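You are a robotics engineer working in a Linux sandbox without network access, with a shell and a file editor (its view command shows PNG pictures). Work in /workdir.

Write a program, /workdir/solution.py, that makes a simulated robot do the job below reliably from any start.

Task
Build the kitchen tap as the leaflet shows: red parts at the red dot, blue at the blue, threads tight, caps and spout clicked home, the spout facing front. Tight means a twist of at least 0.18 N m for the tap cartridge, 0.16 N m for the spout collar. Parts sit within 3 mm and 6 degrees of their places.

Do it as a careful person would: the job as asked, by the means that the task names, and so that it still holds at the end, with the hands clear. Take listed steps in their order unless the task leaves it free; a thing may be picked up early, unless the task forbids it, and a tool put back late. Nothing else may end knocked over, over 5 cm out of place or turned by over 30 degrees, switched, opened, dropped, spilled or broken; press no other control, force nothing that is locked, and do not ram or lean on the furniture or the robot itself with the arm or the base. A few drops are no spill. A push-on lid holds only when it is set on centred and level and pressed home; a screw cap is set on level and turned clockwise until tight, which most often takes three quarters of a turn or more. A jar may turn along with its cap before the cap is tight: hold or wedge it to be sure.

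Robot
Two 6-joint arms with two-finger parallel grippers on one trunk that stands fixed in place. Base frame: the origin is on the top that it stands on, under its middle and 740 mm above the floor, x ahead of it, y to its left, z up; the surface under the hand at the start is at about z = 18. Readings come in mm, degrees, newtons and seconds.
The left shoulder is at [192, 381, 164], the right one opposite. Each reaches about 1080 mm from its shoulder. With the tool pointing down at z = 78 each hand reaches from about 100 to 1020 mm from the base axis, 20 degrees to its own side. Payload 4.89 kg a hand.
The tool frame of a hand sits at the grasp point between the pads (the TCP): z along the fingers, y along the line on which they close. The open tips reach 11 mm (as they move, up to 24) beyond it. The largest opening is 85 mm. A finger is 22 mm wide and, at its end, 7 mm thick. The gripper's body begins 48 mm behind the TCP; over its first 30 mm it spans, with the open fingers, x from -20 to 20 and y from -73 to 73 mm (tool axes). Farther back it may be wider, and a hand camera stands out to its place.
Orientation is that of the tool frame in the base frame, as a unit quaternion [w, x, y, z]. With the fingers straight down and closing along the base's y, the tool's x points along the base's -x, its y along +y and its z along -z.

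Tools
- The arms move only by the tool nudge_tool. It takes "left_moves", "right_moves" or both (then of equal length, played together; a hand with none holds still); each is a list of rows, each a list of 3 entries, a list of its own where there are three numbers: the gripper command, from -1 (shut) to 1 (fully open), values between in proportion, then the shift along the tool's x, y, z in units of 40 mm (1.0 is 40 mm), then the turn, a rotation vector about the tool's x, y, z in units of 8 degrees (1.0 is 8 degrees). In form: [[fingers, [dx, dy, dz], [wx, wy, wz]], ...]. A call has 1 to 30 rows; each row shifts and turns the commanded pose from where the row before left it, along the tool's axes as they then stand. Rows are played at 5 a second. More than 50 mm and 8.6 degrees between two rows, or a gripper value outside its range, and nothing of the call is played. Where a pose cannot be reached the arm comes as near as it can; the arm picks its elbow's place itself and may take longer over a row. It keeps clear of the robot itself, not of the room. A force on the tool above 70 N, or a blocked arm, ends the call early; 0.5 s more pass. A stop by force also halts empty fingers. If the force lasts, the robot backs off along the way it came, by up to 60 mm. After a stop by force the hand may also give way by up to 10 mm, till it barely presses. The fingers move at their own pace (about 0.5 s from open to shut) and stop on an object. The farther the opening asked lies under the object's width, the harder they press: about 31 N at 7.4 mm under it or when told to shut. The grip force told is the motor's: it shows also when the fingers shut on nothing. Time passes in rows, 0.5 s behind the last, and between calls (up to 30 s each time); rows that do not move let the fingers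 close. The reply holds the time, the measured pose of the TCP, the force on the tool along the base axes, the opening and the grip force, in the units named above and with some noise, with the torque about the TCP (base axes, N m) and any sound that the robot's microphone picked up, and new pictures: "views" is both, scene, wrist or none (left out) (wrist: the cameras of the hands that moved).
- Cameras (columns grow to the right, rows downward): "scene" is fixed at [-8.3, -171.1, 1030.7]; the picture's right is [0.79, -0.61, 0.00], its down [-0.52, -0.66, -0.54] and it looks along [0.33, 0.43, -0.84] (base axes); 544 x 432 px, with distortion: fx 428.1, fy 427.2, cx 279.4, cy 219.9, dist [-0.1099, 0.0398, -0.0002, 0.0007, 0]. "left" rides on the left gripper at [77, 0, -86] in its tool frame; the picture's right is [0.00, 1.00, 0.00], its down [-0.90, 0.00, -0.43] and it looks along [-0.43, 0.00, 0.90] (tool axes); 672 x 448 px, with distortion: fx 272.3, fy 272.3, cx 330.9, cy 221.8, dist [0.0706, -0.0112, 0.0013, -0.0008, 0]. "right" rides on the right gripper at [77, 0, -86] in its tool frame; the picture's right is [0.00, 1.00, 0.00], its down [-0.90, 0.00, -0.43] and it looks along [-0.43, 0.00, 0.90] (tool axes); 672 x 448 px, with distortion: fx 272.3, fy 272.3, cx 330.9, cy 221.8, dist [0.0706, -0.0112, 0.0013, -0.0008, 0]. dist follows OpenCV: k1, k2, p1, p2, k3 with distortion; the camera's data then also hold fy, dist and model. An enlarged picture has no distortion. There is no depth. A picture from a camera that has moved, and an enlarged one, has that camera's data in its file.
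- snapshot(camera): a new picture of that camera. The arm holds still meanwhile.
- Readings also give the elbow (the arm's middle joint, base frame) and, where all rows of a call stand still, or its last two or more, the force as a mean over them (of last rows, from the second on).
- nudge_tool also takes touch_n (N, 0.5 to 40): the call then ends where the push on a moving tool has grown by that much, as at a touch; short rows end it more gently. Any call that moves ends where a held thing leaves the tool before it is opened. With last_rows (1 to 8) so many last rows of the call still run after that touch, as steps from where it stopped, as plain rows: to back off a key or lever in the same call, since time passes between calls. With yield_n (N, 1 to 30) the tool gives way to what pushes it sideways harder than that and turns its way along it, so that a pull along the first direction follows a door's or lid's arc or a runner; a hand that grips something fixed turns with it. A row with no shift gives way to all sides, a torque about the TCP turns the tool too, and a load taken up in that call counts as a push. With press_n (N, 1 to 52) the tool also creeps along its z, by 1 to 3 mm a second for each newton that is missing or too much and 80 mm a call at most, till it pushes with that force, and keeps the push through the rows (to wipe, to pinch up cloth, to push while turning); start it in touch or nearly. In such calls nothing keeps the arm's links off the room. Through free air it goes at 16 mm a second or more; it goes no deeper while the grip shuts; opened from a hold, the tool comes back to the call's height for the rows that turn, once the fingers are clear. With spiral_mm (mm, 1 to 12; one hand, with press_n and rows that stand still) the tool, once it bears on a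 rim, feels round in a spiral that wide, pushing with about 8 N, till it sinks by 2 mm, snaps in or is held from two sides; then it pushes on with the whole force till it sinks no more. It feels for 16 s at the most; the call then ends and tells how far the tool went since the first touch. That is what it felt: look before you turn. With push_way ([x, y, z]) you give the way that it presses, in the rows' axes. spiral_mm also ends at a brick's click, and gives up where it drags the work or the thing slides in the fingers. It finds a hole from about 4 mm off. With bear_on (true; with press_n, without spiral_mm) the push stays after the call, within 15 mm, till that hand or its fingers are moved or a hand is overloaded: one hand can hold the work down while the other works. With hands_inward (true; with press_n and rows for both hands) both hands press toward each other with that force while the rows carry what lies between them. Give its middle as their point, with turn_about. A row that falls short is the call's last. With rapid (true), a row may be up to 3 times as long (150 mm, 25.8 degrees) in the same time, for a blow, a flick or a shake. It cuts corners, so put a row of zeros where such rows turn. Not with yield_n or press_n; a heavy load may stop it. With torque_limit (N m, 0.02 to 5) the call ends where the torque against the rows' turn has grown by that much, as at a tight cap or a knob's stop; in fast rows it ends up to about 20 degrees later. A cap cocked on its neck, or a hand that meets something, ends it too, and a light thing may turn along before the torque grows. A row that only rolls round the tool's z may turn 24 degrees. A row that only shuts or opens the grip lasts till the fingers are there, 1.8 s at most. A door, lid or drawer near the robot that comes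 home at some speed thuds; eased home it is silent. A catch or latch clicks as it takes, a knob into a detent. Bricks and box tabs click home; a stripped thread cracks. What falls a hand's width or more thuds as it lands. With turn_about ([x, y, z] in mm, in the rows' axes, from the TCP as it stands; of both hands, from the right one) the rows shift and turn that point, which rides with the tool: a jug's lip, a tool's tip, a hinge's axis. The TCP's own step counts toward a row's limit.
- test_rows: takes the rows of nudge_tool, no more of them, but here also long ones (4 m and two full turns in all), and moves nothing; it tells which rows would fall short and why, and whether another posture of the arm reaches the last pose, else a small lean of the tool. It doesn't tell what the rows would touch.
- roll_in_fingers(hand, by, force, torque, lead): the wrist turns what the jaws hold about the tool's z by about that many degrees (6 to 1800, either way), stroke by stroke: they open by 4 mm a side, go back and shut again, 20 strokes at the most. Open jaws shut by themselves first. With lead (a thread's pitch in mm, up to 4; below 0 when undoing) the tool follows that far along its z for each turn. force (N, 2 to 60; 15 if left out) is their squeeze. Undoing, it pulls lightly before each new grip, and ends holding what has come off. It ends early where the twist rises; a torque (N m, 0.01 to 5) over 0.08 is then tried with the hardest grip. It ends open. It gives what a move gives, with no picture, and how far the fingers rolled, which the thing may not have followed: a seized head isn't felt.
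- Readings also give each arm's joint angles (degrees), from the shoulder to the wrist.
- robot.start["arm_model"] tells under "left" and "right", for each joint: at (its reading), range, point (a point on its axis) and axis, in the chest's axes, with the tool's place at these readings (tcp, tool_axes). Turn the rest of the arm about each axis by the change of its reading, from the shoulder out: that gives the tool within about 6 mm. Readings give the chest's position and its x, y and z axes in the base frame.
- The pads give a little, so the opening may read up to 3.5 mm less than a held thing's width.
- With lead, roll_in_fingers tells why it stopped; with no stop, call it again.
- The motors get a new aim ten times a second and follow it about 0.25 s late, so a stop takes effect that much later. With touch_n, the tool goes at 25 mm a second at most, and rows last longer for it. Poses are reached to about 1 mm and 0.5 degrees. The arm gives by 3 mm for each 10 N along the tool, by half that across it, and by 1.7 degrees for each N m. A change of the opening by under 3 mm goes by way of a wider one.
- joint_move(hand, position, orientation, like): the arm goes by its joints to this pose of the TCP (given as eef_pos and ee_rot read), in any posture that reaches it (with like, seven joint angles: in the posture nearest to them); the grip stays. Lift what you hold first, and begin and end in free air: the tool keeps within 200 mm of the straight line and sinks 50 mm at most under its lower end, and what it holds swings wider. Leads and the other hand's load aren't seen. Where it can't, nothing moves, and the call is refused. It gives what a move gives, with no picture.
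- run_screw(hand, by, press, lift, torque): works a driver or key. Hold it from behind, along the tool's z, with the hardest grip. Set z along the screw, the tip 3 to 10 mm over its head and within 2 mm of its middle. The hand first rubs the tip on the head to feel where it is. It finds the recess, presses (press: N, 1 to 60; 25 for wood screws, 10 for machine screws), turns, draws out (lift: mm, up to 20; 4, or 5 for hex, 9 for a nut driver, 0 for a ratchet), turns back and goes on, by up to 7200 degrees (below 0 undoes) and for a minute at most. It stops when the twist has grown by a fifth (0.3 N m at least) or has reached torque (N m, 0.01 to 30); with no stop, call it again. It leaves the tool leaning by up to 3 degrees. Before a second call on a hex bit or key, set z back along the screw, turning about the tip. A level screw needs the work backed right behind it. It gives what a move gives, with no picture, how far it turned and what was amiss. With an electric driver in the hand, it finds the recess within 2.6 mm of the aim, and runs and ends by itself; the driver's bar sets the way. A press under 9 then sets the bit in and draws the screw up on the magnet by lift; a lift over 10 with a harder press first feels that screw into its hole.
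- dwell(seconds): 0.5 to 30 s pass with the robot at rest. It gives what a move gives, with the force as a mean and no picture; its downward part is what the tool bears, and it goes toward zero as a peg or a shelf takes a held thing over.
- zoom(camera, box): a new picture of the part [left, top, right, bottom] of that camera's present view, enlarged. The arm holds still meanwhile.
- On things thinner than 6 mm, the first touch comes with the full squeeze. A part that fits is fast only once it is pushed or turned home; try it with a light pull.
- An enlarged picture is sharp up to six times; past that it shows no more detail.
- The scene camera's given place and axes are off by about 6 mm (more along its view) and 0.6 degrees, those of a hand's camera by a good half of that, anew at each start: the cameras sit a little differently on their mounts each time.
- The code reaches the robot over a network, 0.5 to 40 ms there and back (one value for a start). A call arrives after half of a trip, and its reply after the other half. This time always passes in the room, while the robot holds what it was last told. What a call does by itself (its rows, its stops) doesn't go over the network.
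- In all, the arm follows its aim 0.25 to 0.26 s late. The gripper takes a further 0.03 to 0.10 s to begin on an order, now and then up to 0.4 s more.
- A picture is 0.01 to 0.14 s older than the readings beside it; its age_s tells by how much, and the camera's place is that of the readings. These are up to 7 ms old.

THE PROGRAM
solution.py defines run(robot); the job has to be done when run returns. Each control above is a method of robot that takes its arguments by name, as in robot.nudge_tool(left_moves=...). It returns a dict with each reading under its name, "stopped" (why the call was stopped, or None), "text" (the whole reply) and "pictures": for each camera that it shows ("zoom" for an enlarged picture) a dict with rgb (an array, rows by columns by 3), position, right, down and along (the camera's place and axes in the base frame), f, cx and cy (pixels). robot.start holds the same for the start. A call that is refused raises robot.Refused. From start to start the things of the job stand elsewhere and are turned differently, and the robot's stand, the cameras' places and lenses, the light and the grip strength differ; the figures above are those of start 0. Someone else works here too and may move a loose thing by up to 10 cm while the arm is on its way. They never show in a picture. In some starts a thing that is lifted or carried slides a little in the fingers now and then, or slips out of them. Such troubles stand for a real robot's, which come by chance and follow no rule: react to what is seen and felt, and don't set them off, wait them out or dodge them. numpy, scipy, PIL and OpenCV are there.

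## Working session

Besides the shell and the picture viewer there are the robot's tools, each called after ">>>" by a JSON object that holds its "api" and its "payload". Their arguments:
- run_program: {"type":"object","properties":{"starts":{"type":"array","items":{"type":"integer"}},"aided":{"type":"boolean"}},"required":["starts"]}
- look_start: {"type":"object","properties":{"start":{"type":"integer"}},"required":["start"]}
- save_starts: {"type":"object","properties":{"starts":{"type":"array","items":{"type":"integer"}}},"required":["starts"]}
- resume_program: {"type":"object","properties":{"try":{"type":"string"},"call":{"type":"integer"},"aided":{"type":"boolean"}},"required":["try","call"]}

Start 0 reads:
clock: 0.0
left_eef_pos: [305.1, 777.7, 317.4]
left_ee_rot: [-0.001, 0.0, 1.0, 0.0]
left_ft_force: [0.6, 0.2, -0.8]
left_wrist_torque: [-0.02, -0.03, 0.0]
left_width: 85.2
left_grip_force: 0.0
left_joint angles: [-73.6, -10.7, 0.0, 103.9, 93.2, 90.1, -73.6]
left_elbow: [47.0, 344.6, 582.3]
right_eef_pos: [383.8, 61.2, 404.8]
right_ee_rot: [0.0, 0.0, 1.0, 0.0]
right_ft_force: [0.0, -0.6, -0.4]
right_wrist_torque: [-0.01, -0.02, -0.01]
right_width: 85.1
right_grip_force: 0.1
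right_joint angles: [42.7, 10.5, 0.0, 69.9, 80.5, 90.0, 42.7]
right_elbow: [112.1, -360.8, 581.6]
chest position: [-0.0, 0.0, 164.2]
chest axes: [[1.0, -0.0002, 0.0], [0.0002, 1.0, 0.0], [0.0, 0.0, 1.0]]
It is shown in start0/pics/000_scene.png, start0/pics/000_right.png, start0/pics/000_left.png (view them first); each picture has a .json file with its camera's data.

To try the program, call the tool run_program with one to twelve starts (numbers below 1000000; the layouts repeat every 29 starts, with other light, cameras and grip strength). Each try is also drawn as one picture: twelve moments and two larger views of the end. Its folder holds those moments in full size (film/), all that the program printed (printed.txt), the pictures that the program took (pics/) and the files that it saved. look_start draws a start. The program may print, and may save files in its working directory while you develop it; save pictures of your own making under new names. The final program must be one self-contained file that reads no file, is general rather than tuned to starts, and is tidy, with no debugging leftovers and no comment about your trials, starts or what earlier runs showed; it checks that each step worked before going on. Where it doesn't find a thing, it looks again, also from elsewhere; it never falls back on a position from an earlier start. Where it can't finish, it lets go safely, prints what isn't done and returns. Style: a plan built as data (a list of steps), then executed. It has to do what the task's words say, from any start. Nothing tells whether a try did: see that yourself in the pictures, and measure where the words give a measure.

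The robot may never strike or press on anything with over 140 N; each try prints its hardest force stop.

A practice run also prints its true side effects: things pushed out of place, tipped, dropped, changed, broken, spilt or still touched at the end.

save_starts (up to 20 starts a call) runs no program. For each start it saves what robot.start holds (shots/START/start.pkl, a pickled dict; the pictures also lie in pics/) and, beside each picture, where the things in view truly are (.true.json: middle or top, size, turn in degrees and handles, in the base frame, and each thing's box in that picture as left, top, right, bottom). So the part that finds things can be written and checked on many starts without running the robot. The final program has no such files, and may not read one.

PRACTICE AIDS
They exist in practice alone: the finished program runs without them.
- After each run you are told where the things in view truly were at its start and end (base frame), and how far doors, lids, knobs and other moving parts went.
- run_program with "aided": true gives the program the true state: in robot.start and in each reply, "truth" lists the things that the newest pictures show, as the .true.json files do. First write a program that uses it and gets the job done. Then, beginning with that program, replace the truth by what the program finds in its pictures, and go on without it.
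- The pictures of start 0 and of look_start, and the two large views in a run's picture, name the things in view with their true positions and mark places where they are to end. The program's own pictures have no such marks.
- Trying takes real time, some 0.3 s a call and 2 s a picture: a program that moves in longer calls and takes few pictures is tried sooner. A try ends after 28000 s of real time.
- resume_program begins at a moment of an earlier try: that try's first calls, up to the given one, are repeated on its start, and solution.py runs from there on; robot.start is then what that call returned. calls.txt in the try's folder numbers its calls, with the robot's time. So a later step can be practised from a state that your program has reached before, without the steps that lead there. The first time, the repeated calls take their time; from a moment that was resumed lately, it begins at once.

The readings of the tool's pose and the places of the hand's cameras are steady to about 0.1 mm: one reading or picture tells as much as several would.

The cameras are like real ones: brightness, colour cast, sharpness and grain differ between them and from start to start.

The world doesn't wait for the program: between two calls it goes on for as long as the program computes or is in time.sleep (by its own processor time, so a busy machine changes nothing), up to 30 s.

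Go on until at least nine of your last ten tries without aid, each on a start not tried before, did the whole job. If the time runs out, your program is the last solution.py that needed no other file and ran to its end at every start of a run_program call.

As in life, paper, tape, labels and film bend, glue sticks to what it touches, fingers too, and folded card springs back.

```bash
cd /workdir; ls -laR . | head -50; cat start0/pics/*.json; nproc; free -g; python3 -c "import cv2, numpy, scipy; print(cv2.__version__, numpy.__version__, scipy.__version__)"
```

```text
.:
total 16
drwxr-xr-x  4 agent agent 4096 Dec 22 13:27 .
drwxr-xr-x 22 root  root  4096 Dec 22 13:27 ..
drwxr-xr-x  2 agent agent 4096 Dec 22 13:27 pics
drwxr-xr-x  3 agent agent 4096 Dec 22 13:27 start0

./pics:
total 8
drwxr-xr-x 2 agent agent 4096 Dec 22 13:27 .
drwxr-xr-x 4 agent agent 4096 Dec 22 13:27 ..

./start0:
total 12
drwxr-xr-x 3 agent agent 4096 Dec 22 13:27 .
drwxr-xr-x 4 agent agent 4096 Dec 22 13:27 ..
drwxr-xr-x 2 agent agent 4096 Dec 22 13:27 pics

./start0/pics:
total 1160
drwxr-xr-x 2 agent agent   4096 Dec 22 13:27 .
drwxr-xr-x 3 agent agent   4096 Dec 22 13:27 ..
-rw-r--r-- 1 agent agent    270 Jan  1  1970 000_left.json
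-rw-r--r-- 1 agent agent 369977 Jan  1  1970 000_left.png
-rw-r--r-- 1 agent agent    270 Jan  1  1970 000_right.json
-rw-r--r-- 1 agent agent 423275 Jan  1  1970 000_right.png
-rw-r--r-- 1 agent agent    274 Jan  1  1970 000_scene.json
-rw-r--r-- 1 agent agent 368287 Jan  1  1970 000_scene.png
{"position": [228.3, 778.0, 404.5], "right": [-0.0002, 1.0, 0.0014], "down": [0.9039, -0.0004, 0.4279], "along": [0.4279, 0.0014, -0.9039], "f": 272.3, "cx": 330.9, "cy": 221.8, "fy": 272.3, "dist": [0.0706, -0.0112, 0.0013, -0.0008, 0], "model": "radial", "age_s": 0.1}{"position": [305.8, 60.9, 492.0], "right": [0.0002, 1.0, 0.0011], "down": [0.9033, -0.0006, 0.4289], "along": [0.4289, 0.0009, -0.9033], "f": 272.3, "cx": 330.9, "cy": 221.8, "fy": 272.3, "dist": [0.0706, -0.0112, 0.0013, -0.0008, 0], "model": "radial", "age_s": 0.107}{"position": [-8.3, -171.1, 1030.7], "right": [0.7899, -0.6133, 0.0], "down": [-0.5158, -0.6642, -0.5411], "along": [0.3318, 0.4274, -0.841], "f": 428.1, "cx": 279.4, "cy": 219.9, "fy": 427.2, "dist": [-0.1099, 0.0398, -0.0002, 0.0007, 0], "model": "radial", "age_s": 0.078}2
               total        used        free      shared  buff/cache   available
Mem:               3           0           3           0           0           3
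Swap:              0           0           0
4.12.0 2.3.5 1.16.1
```

View /workdir/start0/pics/000_scene.png

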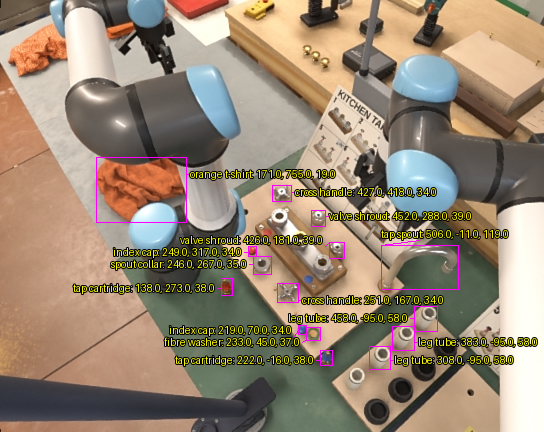

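View /workdir/start0/pics/000_right.png

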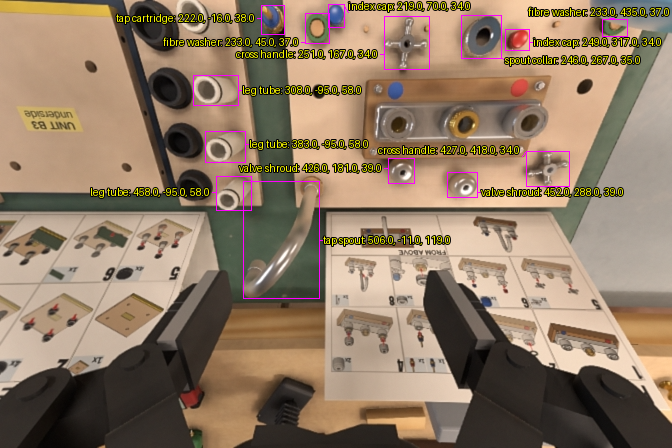

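View /workdir/start0/pics/000_left.png

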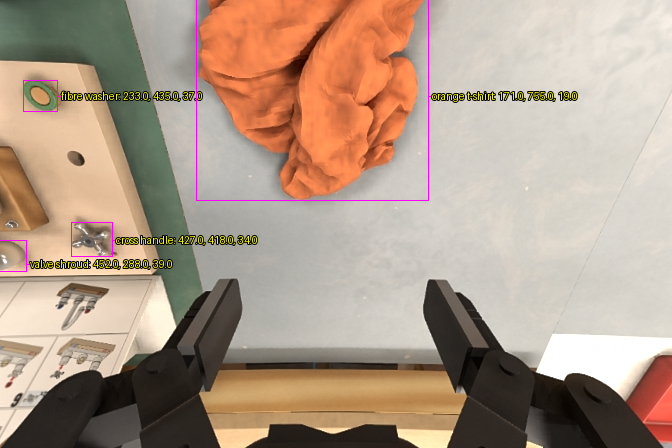

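>>> {"api": "save_starts", "payload": {"starts": [0,1,2,3,4,5,6,7,8,9,10,11,12,13,14,15,16,17,18,19]}}

```text
shots/0: start.pkl, pics/000_scene.true.json, pics/000_right.true.json, pics/000_left.true.json
shots/1: start.pkl, pics/000_scene.true.json, pics/000_right.true.json, pics/000_left.true.json
shots/2: start.pkl, pics/000_scene.true.json, pics/000_right.true.json, pics/000_left.true.json
shots/3: start.pkl, pics/000_scene.true.json, pics/000_right.true.json, pics/000_left.true.json
shots/4: start.pkl, pics/000_scene.true.json, pics/000_right.true.json, pics/000_left.true.json
shots/5: start.pkl, pics/000_scene.true.json, pics/000_right.true.json, pics/000_left.true.json
shots/6: start.pkl, pics/000_scene.true.json, pics/000_right.true.json, pics/000_left.true.json
shots/7: start.pkl, pics/000_scene.true.json, pics/000_right.true.json, pics/000_left.true.json
shots/8: start.pkl, pics/000_scene.true.json, pics/000_right.true.json, pics/000_left.true.json
shots/9: start.pkl, pics/000_scene.true.json, pics/000_right.true.json, pics/000_left.true.json
shots/10: start.pkl, pics/000_scene.true.json, pics/000_right.true.json, pics/000_left.true.json
shots/11: start.pkl, pics/000_scene.true.json, pics/000_right.true.json, pics/000_left.true.json
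shots/12: start.pkl, pics/000_scene.true.json, pics/000_right.true.json, pics/000_left.true.json
shots/13: start.pkl, pics/000_scene.true.json, pics/000_right.true.json, pics/000_left.true.json
shots/14: start.pkl, pics/000_scene.true.json, pics/000_right.true.json, pics/000_left.true.json
shots/15: start.pkl, pics/000_scene.true.json, pics/000_right.true.json, pics/000_left.true.json
shots/16: start.pkl, pics/000_scene.true.json, pics/000_right.true.json, pics/000_left.true.json
shots/17: start.pkl, pics/000_scene.true.json, pics/000_right.true.json, pics/000_left.true.json
shots/18: start.pkl, pics/000_scene.true.json, pics/000_right.true.json, pics/000_left.true.json
shots/19: start.pkl, pics/000_scene.true.json, pics/000_right.true.json, pics/000_left.true.json
```

>>> {"api": "look_start", "payload": {"start": 1}}

```text
clock: 0.0
left_eef_pos: [164.2, 804.4, 398.2]
left_ee_rot: [0.0, 0.0, 1.0, 0.0]
left_ft_force: [-0.2, 0.4, 0.7]
left_wrist_torque: [-0.02, 0.0, 0.05]
left_width: 85.2
left_grip_force: 0.1
left_joint angles: [-94.5, -15.2, 0.0, 95.5, 80.3, 90.0, -94.5]
left_elbow: [76.2, 308.6, 574.6]
right_eef_pos: [384.8, 52.9, 363.2]
right_ee_rot: [0.0, 0.001, 1.0, 0.001]
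right_ft_force: [0.4, 0.3, -0.4]
right_wrist_torque: [0.02, 0.02, 0.03]
right_width: 85.1
right_grip_force: 0.0
right_joint angles: [42.0, 9.0, 0.0, 77.9, 86.9, 90.0, 42.1]
right_elbow: [104.9, -370.2, 584.4]
chest position: [-0.0, -0.1, 164.1]
chest axes: [[1.0, -0.0002, 0.0], [0.0002, 1.0, 0.0], [0.0, 0.0, 1.0]]
pictures: runs/002_start1/pics/000_scene.png, runs/002_start1/pics/000_right.png, runs/002_start1/pics/000_left.png
```

```bash
cd /workdir; cat shots/0/pics/000_right.true.json; echo; cat shots/0/pics/000_scene.true.json; python3 -c "
import pickle
d=pickle.load(open('shots/0/start.pkl','rb'))
for k,v in d.items():
    if k!='pictures': print(k,v)
for k,v in d['pictures'].items(): print(k,{a:(b if a!='rgb' else b.shape) for a,b in v.items()})
"
```

```text
{"time_s": 0.0, "things": [{"name": "fibre washer", "centre": [233.0, 435.0, 37.0], "size": [32.0, 30.0, 3.0], "yaw": -90.0, "tilt": 0, "foot_top_z": [35.0, 38.0], "box": [602, 19, 627, 36]}, {"name": "valve shroud", "centre": [452.0, 288.0, 39.0], "size": [39.0, 37.0, 26.0], "yaw": 159.0, "tilt": 0, "foot_top_z": [26.0, 53.0], "box": [447, 172, 477, 197]}, {"name": "cross handle", "centre": [427.0, 418.0, 34.0], "size": [58.0, 58.0, 16.0], "yaw": 19.0, "tilt": 0, "foot_top_z": [26.0, 42.0], "box": [526, 151, 569, 186]}, {"name": "fibre washer", "centre": [233.0, 45.0, 37.0], "size": [32.0, 30.0, 3.0], "yaw": -90.0, "tilt": 0, "foot_top_z": [35.0, 38.0], "box": [305, 13, 329, 43]}, {"name": "valve shroud", "centre": [426.0, 181.0, 39.0], "size": [39.0, 37.0, 26.0], "yaw": -15.0, "tilt": 0, "foot_top_z": [26.0, 53.0], "box": [388, 158, 414, 183]}, {"name": "cross handle", "centre": [251.0, 167.0, 34.0], "size": [58.0, 58.0, 16.0], "yaw": 88.0, "tilt": 0, "foot_top_z": [26.0, 42.0], "box": [384, 16, 429, 69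]}, {"name": "tap cartridge", "centre": [138.0, 273.0, 38.0], "size": [30.0, 30.0, 76.0], "yaw": 28.0, "tilt": 0, "foot_top_z": [0.0, 76.0]}, {"name": "index cap", "centre": [249.0, 317.0, 34.0], "size": [21.0, 21.0, 17.0], "yaw": 86.0, "tilt": 0, "foot_top_z": [26.0, 43.0], "box": [505, 29, 529, 50]}, {"name": "tap cartridge", "centre": [222.0, -16.0, 38.0], "size": [30.0, 30.0, 76.0], "yaw": 97.0, "tilt": 0, "foot_top_z": [0.0, 76.0], "box": [261, 5, 284, 34]}, {"name": "index cap", "centre": [219.0, 70.0, 34.0], "size": [21.0, 21.0, 17.0], "yaw": -177.0, "tilt": 0, "foot_top_z": [26.0, 43.0], "box": [328, 4, 344, 27]}, {"name": "spout collar", "centre": [246.0, 267.0, 35.0], "size": [43.0, 41.0, 18.0], "yaw": 8.0, "tilt": 0, "foot_top_z": [26.0, 44.0], "box": [461, 15, 501, 58]}, {"name": "tap spout", "centre": [506.0, -11.0, 119.0], "size": [28.0, 147.0, 230.0], "yaw": 50.0, "tilt": 2, "foot_top_z": [2.0, 237.0], "box": [243, 181, 319, 298]}, {"name": "orange t-shirt", "centre": [171.0, 755.0, 19.0], "corners": [[355.0, 701.0, 4.0], [314.0, 859.0, 7.0], [27.0, 849.0, 2.0], [29.0, 629.0, 1.0]], "top_z": 69.0, "own_corners": [[242.0, 801.0, 2.0], [261.0, 790.0, 2.0], [208.0, 705.0, 1.0], [234.0, 707.0, 2.0]], "lies_open": 0.23, "neck": [75.0, 744.0, 21.0]}, {"name": "leg tube", "centre": [383.0, -95.0, 58.0], "size": [32.0, 32.0, 80.0], "yaw": -90.0, "tilt": 0, "foot_top_z": [18.0, 98.0], "box": [205, 131, 245, 162]}, {"name": "leg tube", "centre": [458.0, -95.0, 58.0], "size": [32.0, 32.0, 80.0], "yaw": -90.0, "tilt": 0, "foot_top_z": [18.0, 98.0], "box": [216, 176, 251, 210]}, {"name": "leg tube", "centre": [308.0, -95.0, 58.0], "size": [32.0, 32.0, 80.0], "yaw": -90.0, "tilt": 0, "foot_top_z": [18.0, 98.0], "box": [193, 75, 238, 105]}]}
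{"time_s": 0.0, "things": [{"name": "fibre washer", "centre": [233.0, 435.0, 37.0], "size": [32.0, 30.0, 3.0], "yaw": -90.0, "tilt": 0, "foot_top_z": [35.0, 38.0]}, {"name": "valve shroud", "centre": [452.0, 288.0, 39.0], "size": [39.0, 37.0, 26.0], "yaw": 159.0, "tilt": 0, "foot_top_z": [26.0, 53.0], "box": [311, 210, 325, 226]}, {"name": "cross handle", "centre": [427.0, 418.0, 34.0], "size": [58.0, 58.0, 16.0], "yaw": 19.0, "tilt": 0, "foot_top_z": [26.0, 42.0], "box": [272, 185, 291, 201]}, {"name": "fibre washer", "centre": [233.0, 45.0, 37.0], "size": [32.0, 30.0, 3.0], "yaw": -90.0, "tilt": 0, "foot_top_z": [35.0, 38.0], "box": [306, 327, 320, 340]}, {"name": "valve shroud", "centre": [426.0, 181.0, 39.0], "size": [39.0, 37.0, 26.0], "yaw": -15.0, "tilt": 0, "foot_top_z": [26.0, 53.0], "box": [329, 242, 344, 258]}, {"name": "cross handle", "centre": [251.0, 167.0, 34.0], "size": [58.0, 58.0, 16.0], "yaw": 88.0, "tilt": 0, "foot_top_z": [26.0, 42.0], "box": [277, 283, 298, 302]}, {"name": "tap cartridge", "centre": [138.0, 273.0, 38.0], "size": [30.0, 30.0, 76.0], "yaw": 28.0, "tilt": 0, "foot_top_z": [0.0, 76.0], "box": [221, 278, 232, 295]}, {"name": "index cap", "centre": [249.0, 317.0, 34.0], "size": [21.0, 21.0, 17.0], "yaw": 86.0, "tilt": 0, "foot_top_z": [26.0, 43.0], "box": [248, 246, 256, 256]}, {"name": "tap cartridge", "centre": [222.0, -16.0, 38.0], "size": [30.0, 30.0, 76.0], "yaw": 97.0, "tilt": 0, "foot_top_z": [0.0, 76.0], "box": [320, 350, 332, 365]}, {"name": "index cap", "centre": [219.0, 70.0, 34.0], "size": [21.0, 21.0, 17.0], "yaw": -177.0, "tilt": 0, "foot_top_z": [26.0, 43.0], "box": [298, 325, 306, 334]}, {"name": "spout collar", "centre": [246.0, 267.0, 35.0], "size": [43.0, 41.0, 18.0], "yaw": 8.0, "tilt": 0, "foot_top_z": [26.0, 44.0], "box":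 [253, 256, 271, 274]}, {"name": "tap spout", "centre": [506.0, -11.0, 119.0], "size": [28.0, 147.0, 230.0], "yaw": 50.0, "tilt": 2, "foot_top_z": [2.0, 237.0], "box": [381, 245, 458, 289]}, {"name": "orange t-shirt", "centre": [171.0, 755.0, 19.0], "corners": [[355.0, 701.0, 4.0], [314.0, 859.0, 7.0], [27.0, 849.0, 2.0], [29.0, 629.0, 1.0]], "top_z": 69.0, "own_corners": [[242.0, 801.0, 2.0], [261.0, 790.0, 2.0], [208.0, 705.0, 1.0], [234.0, 707.0, 2.0]], "lies_open": 0.23, "neck": [75.0, 744.0, 21.0], "box": [96, 157, 186, 222]}, {"name": "leg tube", "centre": [383.0, -95.0, 58.0], "size": [32.0, 32.0, 80.0], "yaw": -90.0, "tilt": 0, "foot_top_z": [18.0, 98.0], "box": [392, 326, 414, 350]}, {"name": "leg tube", "centre": [458.0, -95.0, 58.0], "size": [32.0, 32.0, 80.0], "yaw": -90.0, "tilt": 0, "foot_top_z": [18.0, 98.0], "box": [414, 306, 437, 331]}, {"name": "leg tube", "centre": [308.0, -95.0, 58.0], "size": [32.0, 32.0, 80.0], "yaw": -90.0, "tilt": 0, "foot_top_z": [18.0, 98.0], "box": [369, 346, 390, 369]}]}stopped None
text clock: 0.0
left_eef_pos: [305.1, 777.7, 317.4]
left_ee_rot: [-0.001, 0.0, 1.0, 0.0]
left_ft_force: [0.6, 0.2, -0.8]
left_wrist_torque: [-0.02, -0.03, 0.0]
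left_width: 85.2
left_grip_force: 0.0
left_joint angles: [-73.6, -10.7, 0.0, 103.9, 93.2, 90.1, -73.6]
left_elbow: [47.0, 344.6, 582.3]
right_eef_pos: [383.8, 61.2, 404.8]
right_ee_rot: [0.0, 0.0, 1.0, 0.0]
right_ft_force: [0.0, -0.6, -0.4]
right_wrist_torque: [-0.01, -0.02, -0.01]
right_width: 85.1
right_grip_force: 0.1
right_joint angles: [42.7, 10.5, 0.0, 69.9, 80.5, 90.0, 42.7]
right_elbow: [112.1, -360.8, 581.6]
chest position: [-0.0, 0.0, 164.2]
chest axes: [[1.0, -0.0002, 0.0], [0.0002, 1.0, 0.0], [0.0, 0.0, 1.0]]
clock 0.0
left_eef_pos [305.1, 777.7, 317.4]
left_ee_rot [-0.001, 0.0, 1.0, 0.0]
left_ft_force [0.6, 0.2, -0.8]
left_wrist_torque [-0.02, -0.03, 0.0]
left_width 85.2
left_grip_force 0.0
left_joint angles [-73.6, -10.7, 0.0, 103.9, 93.2, 90.1, -73.6]
left_elbow [47.0, 344.6, 582.3]
right_eef_pos [383.8, 61.2, 404.8]
right_ee_rot [0.0, 0.0, 1.0, 0.0]
right_ft_force [0.0, -0.6, -0.4]
right_wrist_torque [-0.01, -0.02, -0.01]
right_width 85.1
right_grip_force 0.1
right_joint angles [42.7, 10.5, 0.0, 69.9, 80.5, 90.0, 42.7]
right_elbow [112.1, -360.8, 581.6]
chest position [-0.0, 0.0, 164.2]
chest axes [[1.0, -0.0002, 0.0], [0.0002, 1.0, 0.0], [0.0, 0.0, 1.0]]
arm_model {'left': {'at': [-73.56, -10.72, 0.0, 103.95, 93.25, 90.07, -73.56], 'range': [[-170.0, 170.0], [-95.0, 112.0], [0.0, 0.0], [2.0, 164.0], [-66.0, 273.0], [-170.0, 170.0], [-175.0, 175.0]], 'point': [[60.0, 420.0, 0.0], [192.4, 380.9, 0.0], [192.4, 380.9, 0.0], [44.3, 342.2, 417.6], [155.1, 717.6, 395.5], [276.9, 681.6, 395.5], [305.1, 777.6, 295.5]], 'axis': [[0.0, 0.0, -1.0], [-0.9591, 0.2831, 0.0], [0.0, 0.0, 0.0], [-0.9591, 0.2831, 0.0], [0.9591, -0.2831, 0.0], [0.2831, 0.9591, 0.0003], [0.0011, -0.0006, 1.0]], 'slides': [False, False, False, False, False, False, False], 'tcp': [305.0, 777.7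, 153.5], 'tool_axes': [[-1.0, 0.0001, 0.0011], [0.0001, 1.0, 0.0006], [-0.0011, 0.0006, -1.0]]}, 'right': {'at': [42.74, 10.54, 0.0, 69.91, 80.46, 90.0, 42.75], 'range': [[-170.0, 170.0], [-95.0, 112.0], [0.0, 0.0], [2.0, 164.0], [-66.0, 273.0], [-170.0, 170.0], [-175.0, 175.0]], 'point': [[60.0, -420.0, 0.0], [-33.7, -318.6, 0.0], [-33.7, -318.6, 0.0], [112.4, -362.1, 417.9], [396.3, -99.7, 482.8], [310.1, -6.5, 482.8], [383.6, 61.4, 382.8]], 'axis': [[0.0, 0.0, 1.0], [-0.6786, 0.7345, 0.0], [0.0, 0.0, 0.0], [-0.6786, 0.7345, 0.0], [0.6786, -0.7345, 0.0], [-0.7345, -0.6786, 0.0001], [-0.0001, 0.0, -1.0]], 'slides': [False, False, False, False, False, False, False], 'tcp': [383.6, 61.4, 240.8], 'tool_axes': [[-1.0, 0.0002, 0.0001], [0.0002, 1.0, 0.0], [-0.0001, 0.0, -1.0]]}}
scene {'position': array([  -8.3, -171.1, 1030.7]), 'right': array([ 0.7899, -0.6133,  0.    ]), 'down': array([-0.5158, -0.6642, -0.5411]), 'along': array([ 0.3318,  0.4274, -0.841 ]), 'f': 428.1, 'cx': 279.4, 'cy': 219.9, 'fy': 427.2, 'dist': array([-0.1099,  0.0398, -0.0002,  0.0007,  0.    ]), 'model': 'radial', 'age_s': 0.078, 'rgb': (432, 544, 3)}
right {'position': array([305.8,  60.9, 492. ]), 'right': array([2.0e-04, 1.0e+00, 1.1e-03]), 'down': array([ 9.033e-01, -6.000e-04,  4.289e-01]), 'along': array([ 4.289e-01,  9.000e-04, -9.033e-01]), 'f': 272.3, 'cx': 330.9, 'cy': 221.8, 'fy': 272.3, 'dist': array([ 0.0706, -0.0112,  0.0013, -0.0008,  0.    ]), 'model': 'radial', 'age_s': 0.107, 'rgb': (448, 672, 3)}
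left {'position': array([228.3, 778. , 404.5]), 'right': array([-2.0e-04,  1.0e+00,  1.4e-03]), 'down': array([ 9.039e-01, -4.000e-04,  4.279e-01]), 'along': array([ 0.4279,  0.0014, -0.9039]), 'f': 272.3, 'cx': 330.9, 'cy': 221.8, 'fy': 272.3, 'dist': array([ 0.0706, -0.0112,  0.0013, -0.0008,  0.    ]), 'model': 'radial', 'age_s': 0.1, 'rgb': (448, 672, 3)}
```

>>> {"api": "save_starts", "payload": {"starts": [20,21,22,23,24,25,26,27,28,29,30,31,32,33,34,35,36,37,38,39]}}

```text
shots/20: start.pkl, pics/000_scene.true.json, pics/000_right.true.json, pics/000_left.true.json
shots/21: start.pkl, pics/000_scene.true.json, pics/000_right.true.json, pics/000_left.true.json
shots/22: start.pkl, pics/000_scene.true.json, pics/000_right.true.json, pics/000_left.true.json
shots/23: start.pkl, pics/000_scene.true.json, pics/000_right.true.json, pics/000_left.true.json
shots/24: start.pkl, pics/000_scene.true.json, pics/000_right.true.json, pics/000_left.true.json
shots/25: start.pkl, pics/000_scene.true.json, pics/000_right.true.json, pics/000_left.true.json
shots/26: start.pkl, pics/000_scene.true.json, pics/000_right.true.json, pics/000_left.true.json
shots/27: start.pkl, pics/000_scene.true.json, pics/000_right.true.json, pics/000_left.true.json
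shots/28: start.pkl, pics/000_scene.true.json, pics/000_right.true.json, pics/000_left.true.json
shots/29: start.pkl, pics/000_scene.true.json, pics/000_right.true.json, pics/000_left.true.json
shots/30: start.pkl, pics/000_scene.true.json, pics/000_right.true.json, pics/000_left.true.json
shots/31: start.pkl, pics/000_scene.true.json, pics/000_right.true.json, pics/000_left.true.json
shots/32: start.pkl, pics/000_scene.true.json, pics/000_right.true.json, pics/000_left.true.json
shots/33: start.pkl, pics/000_scene.true.json, pics/000_right.true.json, pics/000_left.true.json
shots/34: start.pkl, pics/000_scene.true.json, pics/000_right.true.json, pics/000_left.true.json
shots/35: start.pkl, pics/000_scene.true.json, pics/000_right.true.json, pics/000_left.true.json
shots/36: start.pkl, pics/000_scene.true.json, pics/000_right.true.json, pics/000_left.true.json
shots/37: start.pkl, pics/000_scene.true.json, pics/000_right.true.json, pics/000_left.true.json
shots/38: start.pkl, pics/000_scene.true.json, pics/000_right.true.json, pics/000_left.true.json
shots/39: start.pkl, pics/000_scene.true.json, pics/000_right.true.json, pics/000_left.true.json
```

View /workdir/runs/002_start1/pics/000_scene.png

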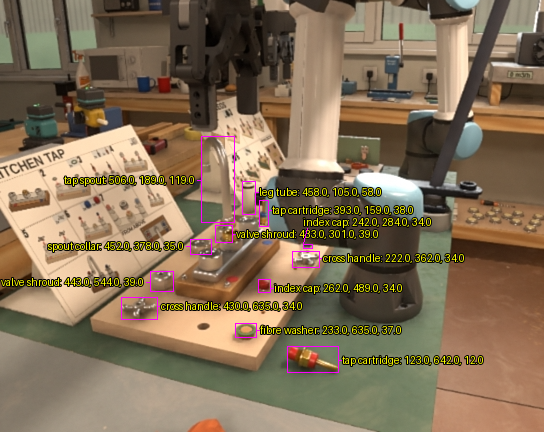

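```bash
cd /workdir; mkdir -p dev; cat > dev/tab.py <<'E'
import json,pickle,glob
for s in range(0,31):
    d=pickle.load(open(f'shots/{s}/start.pkl','rb'))
    th={}
    for c in ['scene','left','right']:
        for t in json.load(open(f'shots/{s}/pics/000_{c}.true.json'))['things']:
            th[(t['name'],tuple(t.get('centre',t.get('top',[]))))]=t
    print('==',s,'L',[int(v) for v in d['left_eef_pos']],'R',[int(v) for v in d['right_eef_pos']],'sh',d['arm_model']['left']['point'][0],d['arm_model']['right']['point'][0],'cam',d['pictures']['scene']['position'].astype(int))
    o={}
    for (n,c),t in sorted(th.items()):
        if n in('leg tube',):continue
        o.setdefault(n,[]).append(','.join(str(int(v)) for v in c)+(f" t{t.get('tilt')}" if t.get('tilt') else '')+(f" y{int(t['yaw'])}" if n=='tap spout' or (t.get('tilt') or 0)>5 else ''))
    print('  '+' | '.join(n.split()[-1][:5]+' '+'; '.join(v) for n,v in o.items()))
E
python3 dev/tab.py
```

```text
== 0 L [305, 777, 317] R [383, 61, 404] sh [60.0, 420.0, 0.0] [60.0, -420.0, 0.0] cam [  -8 -171 1030]
  handl 251,167,34; 427,418,34 | washe 233,45,37; 233,435,37 | cap 219,70,34; 249,317,34 | t-shi 171,755,19 | colla 246,267,35 | cartr 138,273,38; 222,-16,38 | spout 506,-11,119 t2 y50 | shrou 426,181,39; 452,288,39
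== 1 L [164, 804, 398] R [384, 52, 363] sh [60.0, 420.0, 0.0] [60.0, -420.0, 0.0] cam [ -34 1220  469]
  handl 222,362,34; 430,635,34 | washe 233,245,37; 233,635,37 | cap 242,284,34; 262,489,34 | socke 383,25,24 | colla 452,378,35 | cartr 123,642,12 t100 y-87; 393,159,38 | spout 506,189,119 t2 y50 | shrou 433,301,39; 443,544,39
== 2 L [207, 924, 396] R [387, 21, 348] sh [60.0, 420.0, 0.0] [60.0, -420.0, 0.0] cam [-233 -151 1220]
  handl 257,396,34; 458,594,34 | washe 233,245,37; 233,635,37 | cap 254,319,34; 315,638,34 | socke 383,25,24 | colla 443,469,35 | cartr 174,174,38; 201,758,12 t100 y-166 | spout 506,189,119 t2 y50 | shrou 240,479,39; 372,291,39
== 3 L [310, 783, 350] R [383, 62, 402] sh [60.0, 420.0, 0.0] [60.0, -420.0, 0.0] cam [-105 -172  996]
  handl 228,220,35 t6 y-82; 458,435,34 | washe 233,45,37; 233,435,37 | cap 238,91,34; 261,407,34 | t-shi 171,755,19 | colla 448,315,35 | cartr 136,262,38; 202,-25,38 | spout 506,-11,119 t2 y50 | shrou 371,414,39; 378,60,39
== 4 L [208, 912, 339] R [473, 38, 394] sh [60.0, 420.0, 0.0] [60.0, -420.0, 0.0] cam [-186 -155 1295]
  handl 444,551,34; 458,635,34 | washe 233,245,37; 233,635,37 | cap 230,346,34; 256,577,34 | socke 458,25,24 | t-shi 171,955,19 | colla 243,430,35 | cartr 135,262,38; 165,618,38 | spout 506,189,119 t2 y50 | shrou 363,634,39; 447,351,39
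== 5 L [424, 493, 350] R [386, 36, 405] sh [60.0, 420.0, 0.0] [60.0, -420.0, 0.0] cam [-170 -280  761]
  handl 340,60,34; 458,435,34 | washe 233,45,37; 233,435,37 | cap 236,124,37 t20 y91; 256,336,34 | colla 447,120,35 | cartr 162,218,38; 371,499,38 | leafl 629,274,133 | spout 506,-11,119 t2 y50 | shrou 300,422,39; 424,327,39
== 6 L [439, 474, 297] R [381, 75, 368] sh [60.0, 420.0, 0.0] [60.0, -420.0, 0.0] cam [ 81 927 719]
  handl 233,195,34; 387,430,34 | washe 233,45,37; 233,435,37 | cap 253,469,34; 264,110,34 | colla 270,332,35 | cartr 174,345,38 | leafl 612,265,133 | spout 506,-11,119 t2 y50 | shrou 323,52,39; 451,244,39
== 7 L [318, 791, 367] R [384, 60, 336] sh [60.0, 420.0, 0.0] [60.0, -420.0, 0.0] cam [-121 -471 1215]
  handl 229,159,34; 434,343,34 | washe 233,-5,37; 233,385,37 | cap 237,326,37 t20 y63; 258,22,34 | colla 244,261,35 | cartr 291,-90,38; 342,461,38 | leafl 609,231,133 | spout 506,-61,119 t2 y50 | shrou 295,382,39; 361,14,39
== 8 L [350, 896, 352] R [383, 64, 398] sh [60.0, 420.0, 0.0] [60.0, -420.0, 0.0] cam [-29  31 975]
  handl 238,530,34; 445,627,34 | washe 233,245,37; 233,635,37 | cap 230,593,34; 278,279,34 | colla 439,416,35 | cartr 182,337,38; 183,684,38 | spout 506,189,119 t2 y50 | shrou 244,409,42 t10 y-115; 457,338,39
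== 9 L [486, 546, 391] R [383, 61, 391] sh [60.0, 420.0, 0.0] [60.0, -420.0, 0.0] cam [  22 -602  421]
  handl 221,184,34; 458,435,34 | washe 233,45,37; 233,435,37 | cap 233,80,34; 285,400,34 | colla 451,331,35 | cartr 136,221,38; 177,88,38 | spout 506,-11,119 t2 y50 | shrou 438,88,39; 448,194,39
== 10 L [206, 925, 322] R [383, 59, 396] sh [60.0, 420.0, 0.0] [60.0, -420.0, 0.0] cam [-107 -236 1186]
  handl 233,395,34; 446,641,37 t18 y-83 | washe 233,245,37; 233,635,37 | cap 250,545,34; 326,248,34 | t-shi 171,955,19 | colla 246,485,35 | cartr 155,210,38; 241,762,12 t100 y170 | spout 506,189,119 t2 y50 | shrou 454,329,39; 461,395,39
== 11 L [294, 769, 304] R [385, 46, 305] sh [60.0, 420.0, 0.0] [60.0, -420.0, 0.0] cam [-84  22 853]
  handl 377,424,34; 385,55,34 | washe 233,45,37; 233,435,37 | cap 234,187,38 t24 y-72; 249,400,34 | t-shi 170,755,19 | colla 251,267,35 | cartr 156,222,38; 270,561,12 t100 y-176 | spout 506,-11,119 t2 y50 | shrou 433,224,39; 472,332,39
== 12 L [403, 480, 341] R [381, 69, 377] sh [60.0, 420.0, 0.0] [60.0, -420.0, 0.0] cam [-278 -236  699]
  handl 236,219,34; 418,420,34 | washe 233,45,37; 233,435,37 | cap 231,140,34; 341,398,34 | colla 452,214,35 | cartr 135,83,38; 391,513,38 | leafl 612,305,133 | spout 506,-11,119 t2 y50 | shrou 250,315,39; 428,338,39
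== 13 L [208, 914, 405] R [467, 81, 338] sh [60.0, 420.0, 0.0] [60.0, -420.0, 0.0] cam [-74 -55 884]
  handl 218,387,34; 444,582,34 | washe 233,245,37; 233,635,37 | cap 229,302,38 t22 y-55; 241,583,34 | socke 458,25,24 | colla 242,496,35 | cartr 176,521,38; 208,698,38 | spout 506,189,119 t2 y50 | shrou 443,352,39; 449,482,39
== 14 L [317, 789, 341] R [467, 84, 314] sh [60.0, 420.0, 0.0] [60.0, -420.0, 0.0] cam [-94 -93 999]
  handl 212,298,34; 241,170,34 | washe 233,45,37; 233,435,37 | cap 219,79,34; 265,389,34 | colla 452,152,35 | cartr 176,-63,38; 399,509,38 | leafl 614,279,133 | spout 506,-11,119 t2 y50 | shrou 255,16,39; 435,399,39
== 15 L [349, 900, 305] R [387, 33, 363] sh [60.0, 420.0, 0.0] [60.0, -420.0, 0.0] cam [  12 1256  686]
  handl 233,434,34; 459,594,34 | washe 233,245,37; 233,635,37 | cap 234,362,34; 244,602,34 | socke 383,25,24 | t-shi 171,955,19 | colla 361,254,35 | cartr 110,697,38 | spout 506,189,119 t2 y50 | shrou 376,620,39; 448,513,39
== 16 L [363, 535, 379] R [382, 66, 387] sh [60.0, 420.0, 0.0] [60.0, -420.0, 0.0] cam [ -27 -312  938]
  handl 225,209,34; 443,98,34 | washe 233,-5,37; 233,385,37 | cap 229,129,34; 259,347,34 | colla 459,244,35 | cartr 83,57,38; 139,211,38 | leafl 619,225,133 | spout 506,-61,119 t2 y50 | shrou 297,21,39; 389,354,39
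== 17 L [308, 781, 373] R [561, 13, 329] sh [60.0, 420.0, 0.0] [60.0, -420.0, 0.0] cam [-150 -153  841]
  handl 228,420,34; 432,497,34 | washe 233,245,37; 233,635,37 | cap 237,303,38 t23 y97; 240,587,34 | leafl 612,-185,133 | socke 458,25,24 | colla 445,314,35 | cartr 300,707,38; 330,164,38 | spout 506,189,119 t2 y50 | shrou 280,248,39; 418,635,39
== 18 L [515, 590, 323] R [386, 42, 314] sh [60.0, 420.0, 0.0] [60.0, -420.0, 0.0] cam [-128 -448 1199]
  handl 232,197,34; 442,252,34 | washe 233,-5,37; 233,385,37 | cap 224,355,34; 244,75,34 | colla 436,360,35 | cartr 139,143,38; 408,450,38 | spout 506,-61,119 t2 y50 | shrou 397,7,39; 436,72,39
== 19 L [442, 503, 347] R [474, 23, 385] sh [60.0, 420.0, 0.0] [60.0, -420.0, 0.0] cam [   9 -243  897]
  pack 864,-15,318 | handl 233,168,35 t4; 411,410,34 | washe 233,45,37; 233,435,37 | cap 250,92,34 | colla 254,308,35 | cartr 106,178,38; 355,562,12 t100 y-177 | leafl 601,285,133 | spout 506,-11,119 t2 y50 | shrou 425,320,39; 427,166,39
== 20 L [384, 517, 381] R [467, 82, 332] sh [60.0, 420.0, 0.0] [60.0, -420.0, 0.0] cam [ -14 -241  919]
  handl 237,128,34 t2; 431,151,34 | washe 233,-5,37; 233,385,37 | cap 237,30,34; 247,307,34 | colla 369,379,35 | cartr 322,468,38; 362,-95,18 t79 y173 | leafl 612,215,133 | spout 506,-61,119 t2 y50 | shrou 438,75,39; 439,267,39
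== 21 L [449, 533, 332] R [385, 46, 312] sh [60.0, 420.0, 0.0] [60.0, -420.0, 0.0] cam [-139 -216  839]
  handl 248,205,34; 453,394,34 | washe 233,45,37 | cap 271,99,34 | socke 383,-175,24; 458,-175,24 | colla 337,55,35 | cartr 178,117,38; 365,514,38 | spout 506,-11,119 t2 y50 | shrou 443,140,39; 454,232,39
== 22 L [412, 455, 326] R [386, 43, 315] sh [60.0, 420.0, 0.0] [60.0, -420.0, 0.0] cam [ 90 979 713]
  handl 231,246,34; 444,361,34 | washe 233,45,37; 233,435,37 | cap 239,462,34; 254,140,34 | colla 252,397,35 | cartr 270,-43,38; 450,560,12 t100 y-165 | spout 506,-11,119 t2 y50 | shrou 446,240,39; 457,164,39
== 23 L [305, 778, 322] R [386, 38, 360] sh [60.0, 420.0, 0.0] [60.0, -420.0, 0.0] cam [-162 -223  845]
  handl 220,191,37 t21 y99; 459,404,34 | washe 233,45,37; 233,435,37 | cap 257,93,34; 269,386,34 | t-shi 171,755,19 | colla 242,306,35 | cartr 301,562,12 t100 y160; 348,-15,38 | spout 506,-11,119 t2 y50 | shrou 368,395,39; 449,224,39
== 24 L [349, 901, 341] R [388, 7, 344] sh [60.0, 420.0, 0.0] [60.0, -420.0, 0.0] cam [-164 1641  471]
  handl 259,423,34; 394,623,34 | washe 233,245,37; 233,635,37 | cap 232,324,38 t21 y54; 241,588,34 | socke 383,25,24; 458,25,24 | colla 230,504,35 | cartr 161,693,38 | spout 506,189,119 t2 y50 | shrou 434,458,39; 448,391,39
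== 25 L [491, 543, 315] R [385, 48, 311] sh [60.0, 420.0, 0.0] [60.0, -420.0, 0.0] cam [ -72 -253  901]
  handl 256,185,35 t5; 459,378,34 | washe 233,45,37 | cap 250,89,34; 252,279,34 | socke 383,-175,24; 458,-175,24 | colla 445,176,35 | cartr 166,115,38 | spout 506,-11,119 t2 y50 | shrou 309,81,39; 315,438,39
== 26 L [414, 622, 394] R [383, 60, 343] sh [60.0, 420.0, 0.0] [60.0, -420.0, 0.0] cam [-227 -291  757]
  handl 233,195,34; 403,444,34 | washe 233,45,37; 233,435,37 | cap 244,294,34; 291,83,34 | colla 463,150,35 | cartr 176,282,38; 323,-50,18 t77 y141 | spout 506,-11,119 t2 y50 | shrou 373,55,39; 445,351,39
== 27 L [281, 760, 345] R [561, 5, 322] sh [60.0, 420.0, 0.0] [60.0, -420.0, 0.0] cam [-110 -249  863]
  pack 864,-15,318 | handl 311,55,34; 422,427,34 | washe 233,45,37; 233,435,37 | cap 234,334,34; 236,141,34 | t-shi 171,755,19 | colla 312,422,35 | cartr 138,236,38; 329,503,38 | spout 506,-11,119 t2 y50 | shrou 435,350,39; 450,181,39
== 28 L [207, 916, 367] R [387, 29, 331] sh [60.0, 420.0, 0.0] [60.0, -420.0, 0.0] cam [  22 -184  831]
  handl 223,457,34; 458,635,34 | washe 233,245,37; 233,635,37 | cap 245,360,34; 255,568,34 | socke 383,25,24 | colla 390,261,35 | cartr 156,692,38; 334,143,20 t73 y58 | spout 506,189,119 t2 y50 | shrou 364,638,39; 442,358,39
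== 29 L [438, 524, 354] R [473, 28, 404] sh [60.0, 420.0, 0.0] [60.0, -420.0, 0.0] cam [  62  384 1093]
  plug 798,410,195 t90 y90 | handl 251,167,34; 427,418,34 | washe 233,45,37; 233,435,37 | cap 219,70,34; 249,317,34 | colla 245,267,35 | cartr 222,-16,38 | leafl 612,265,133 | spout 506,-11,119 t2 y50 | shrou 426,181,39; 452,288,39
== 30 L [350, 891, 341] R [386, 40, 376] sh [60.0, 420.0, 0.0] [60.0, -420.0, 0.0] cam [ -89 -174  772]
  handl 222,362,34; 430,635,34 | washe 233,245,37; 233,635,37 | cap 242,284,34; 262,489,34 | socke 383,25,24; 458,25,24 | colla 452,378,35 | cartr 393,159,38 | spout 506,189,119 t2 y50 | shrou 433,301,39; 443,544,39
```

```bash
cd /workdir; cat > dev/mont.py <<'E'
import pickle,numpy as np,cv2
from PIL import Image
for k,rng in enumerate([range(0,12),range(12,24)]):
    ims=[cv2.resize(pickle.load(open(f'shots/{s}/start.pkl','rb'))['pictures']['scene']['rgb'],(480,380),interpolation=cv2.INTER_AREA) for s in rng]
    Image.fromarray(np.vstack([np.hstack(ims[i:i+4]) for i in range(0,12,4)])).save(f'dev/m{k}.png')
E
python3 dev/mont.py
```

```text
(no output)
```

View /workdir/dev/m0.png

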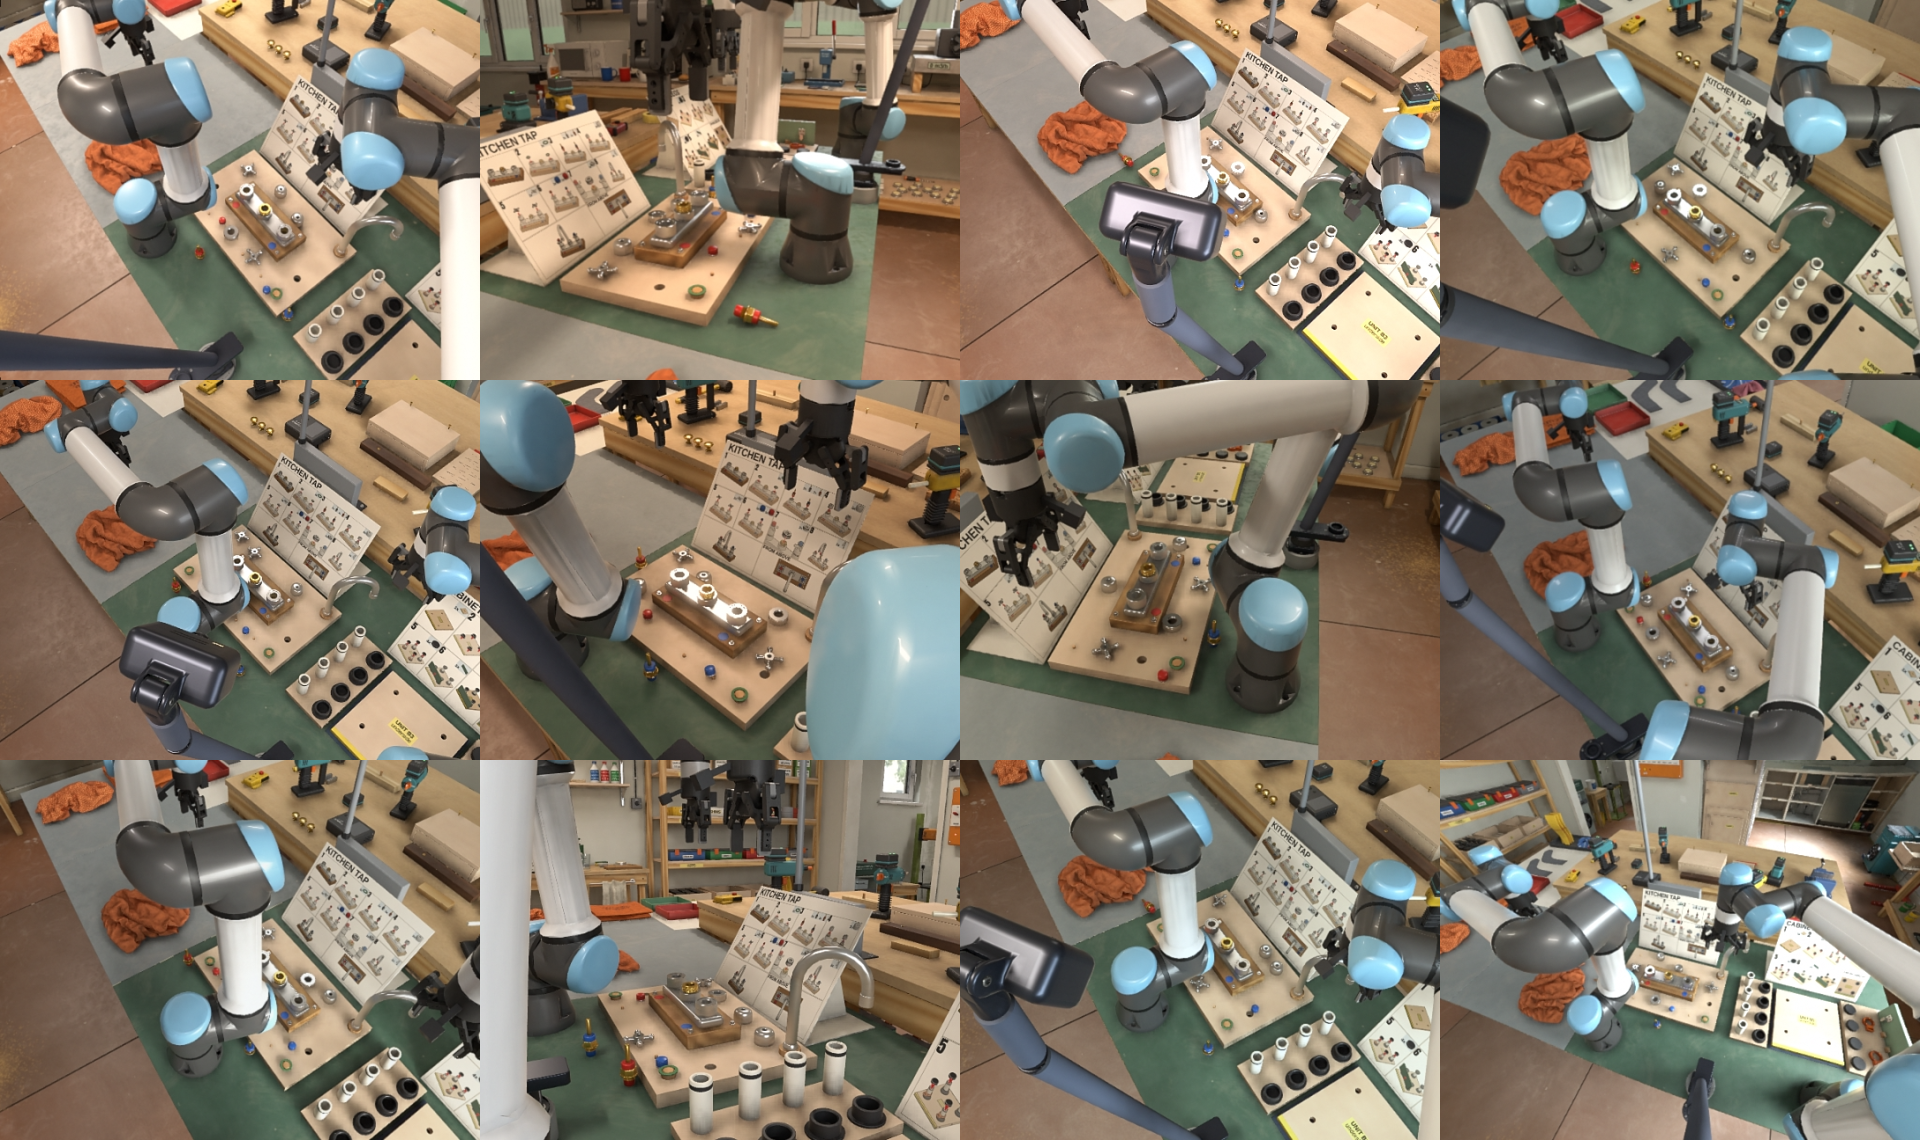

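```bash
cd /workdir; cat > solution.py <<'E'
import numpy as np, pickle
from scipy.spatial.transform import Rotation as Rot
from PIL import Image
def RR(q): return Rot.from_quat([q[1],q[2],q[3],q[0]]).as_matrix()
DOWN=np.diag([-1.,1,-1])
def rz(a): return Rot.from_euler('z',a,degrees=True).as_matrix()
def ry(a): return Rot.from_euler('y',a,degrees=True).as_matrix()
def run(robot):
    st={'r':robot.start}
    def goto(h,p,R,g=1):
        r=st['r']; p0=np.array(r[h+'_eef_pos']); R0=RR(r[h+'_ee_rot'])
        rv=Rot.from_matrix(R0.T@R).as_rotvec(degrees=True)
        n=int(max(1,np.ceil(np.linalg.norm(p-p0)/40),np.ceil(np.linalg.norm(rv)/8)))
        rows=[];Rc=R0
        for i in range(n):
            rows.append([g,list(Rc.T@(np.array(p)-p0)/n/40),list(rv/n/8)])
            Rc=Rc@Rot.from_rotvec(rv/n,degrees=True).as_matrix()
        st['r']=robot.nudge_tool(**{h+'_moves':rows})
        print(p,st['r']['text'])
    def z(name,cam,box):
        r=robot.zoom(camera=cam,box=box); print({k:(v if k!='rgb' else v.shape) for k,v in r['pictures']['zoom'].items()}); print(r['text'])
        Image.fromarray(r['pictures']['zoom']['rgb']).save(name+'.png')
    def s(name,cam):
        r=robot.snapshot(camera=cam); Image.fromarray(r['pictures'][cam]['rgb']).save(name+'.png'); print(r.get('truth'))
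    goto('right',np.array([500,260,300]),ry(-25)@DOWN)
    s('a','right')
    z('b','right',[190,60,470,290])
    z('b1','right',[190,60,340,180])
    z('b2','right',[320,60,470,180])
    z('b3','right',[190,160,340,280])
    z('b4','right',[320,160,470,280])
    goto('right',np.array([340,240,200]),ry(10)@DOWN)
    s('c','right')
    z('c1','right',[220,100,440,250])
E
```

```text
(no output)
```

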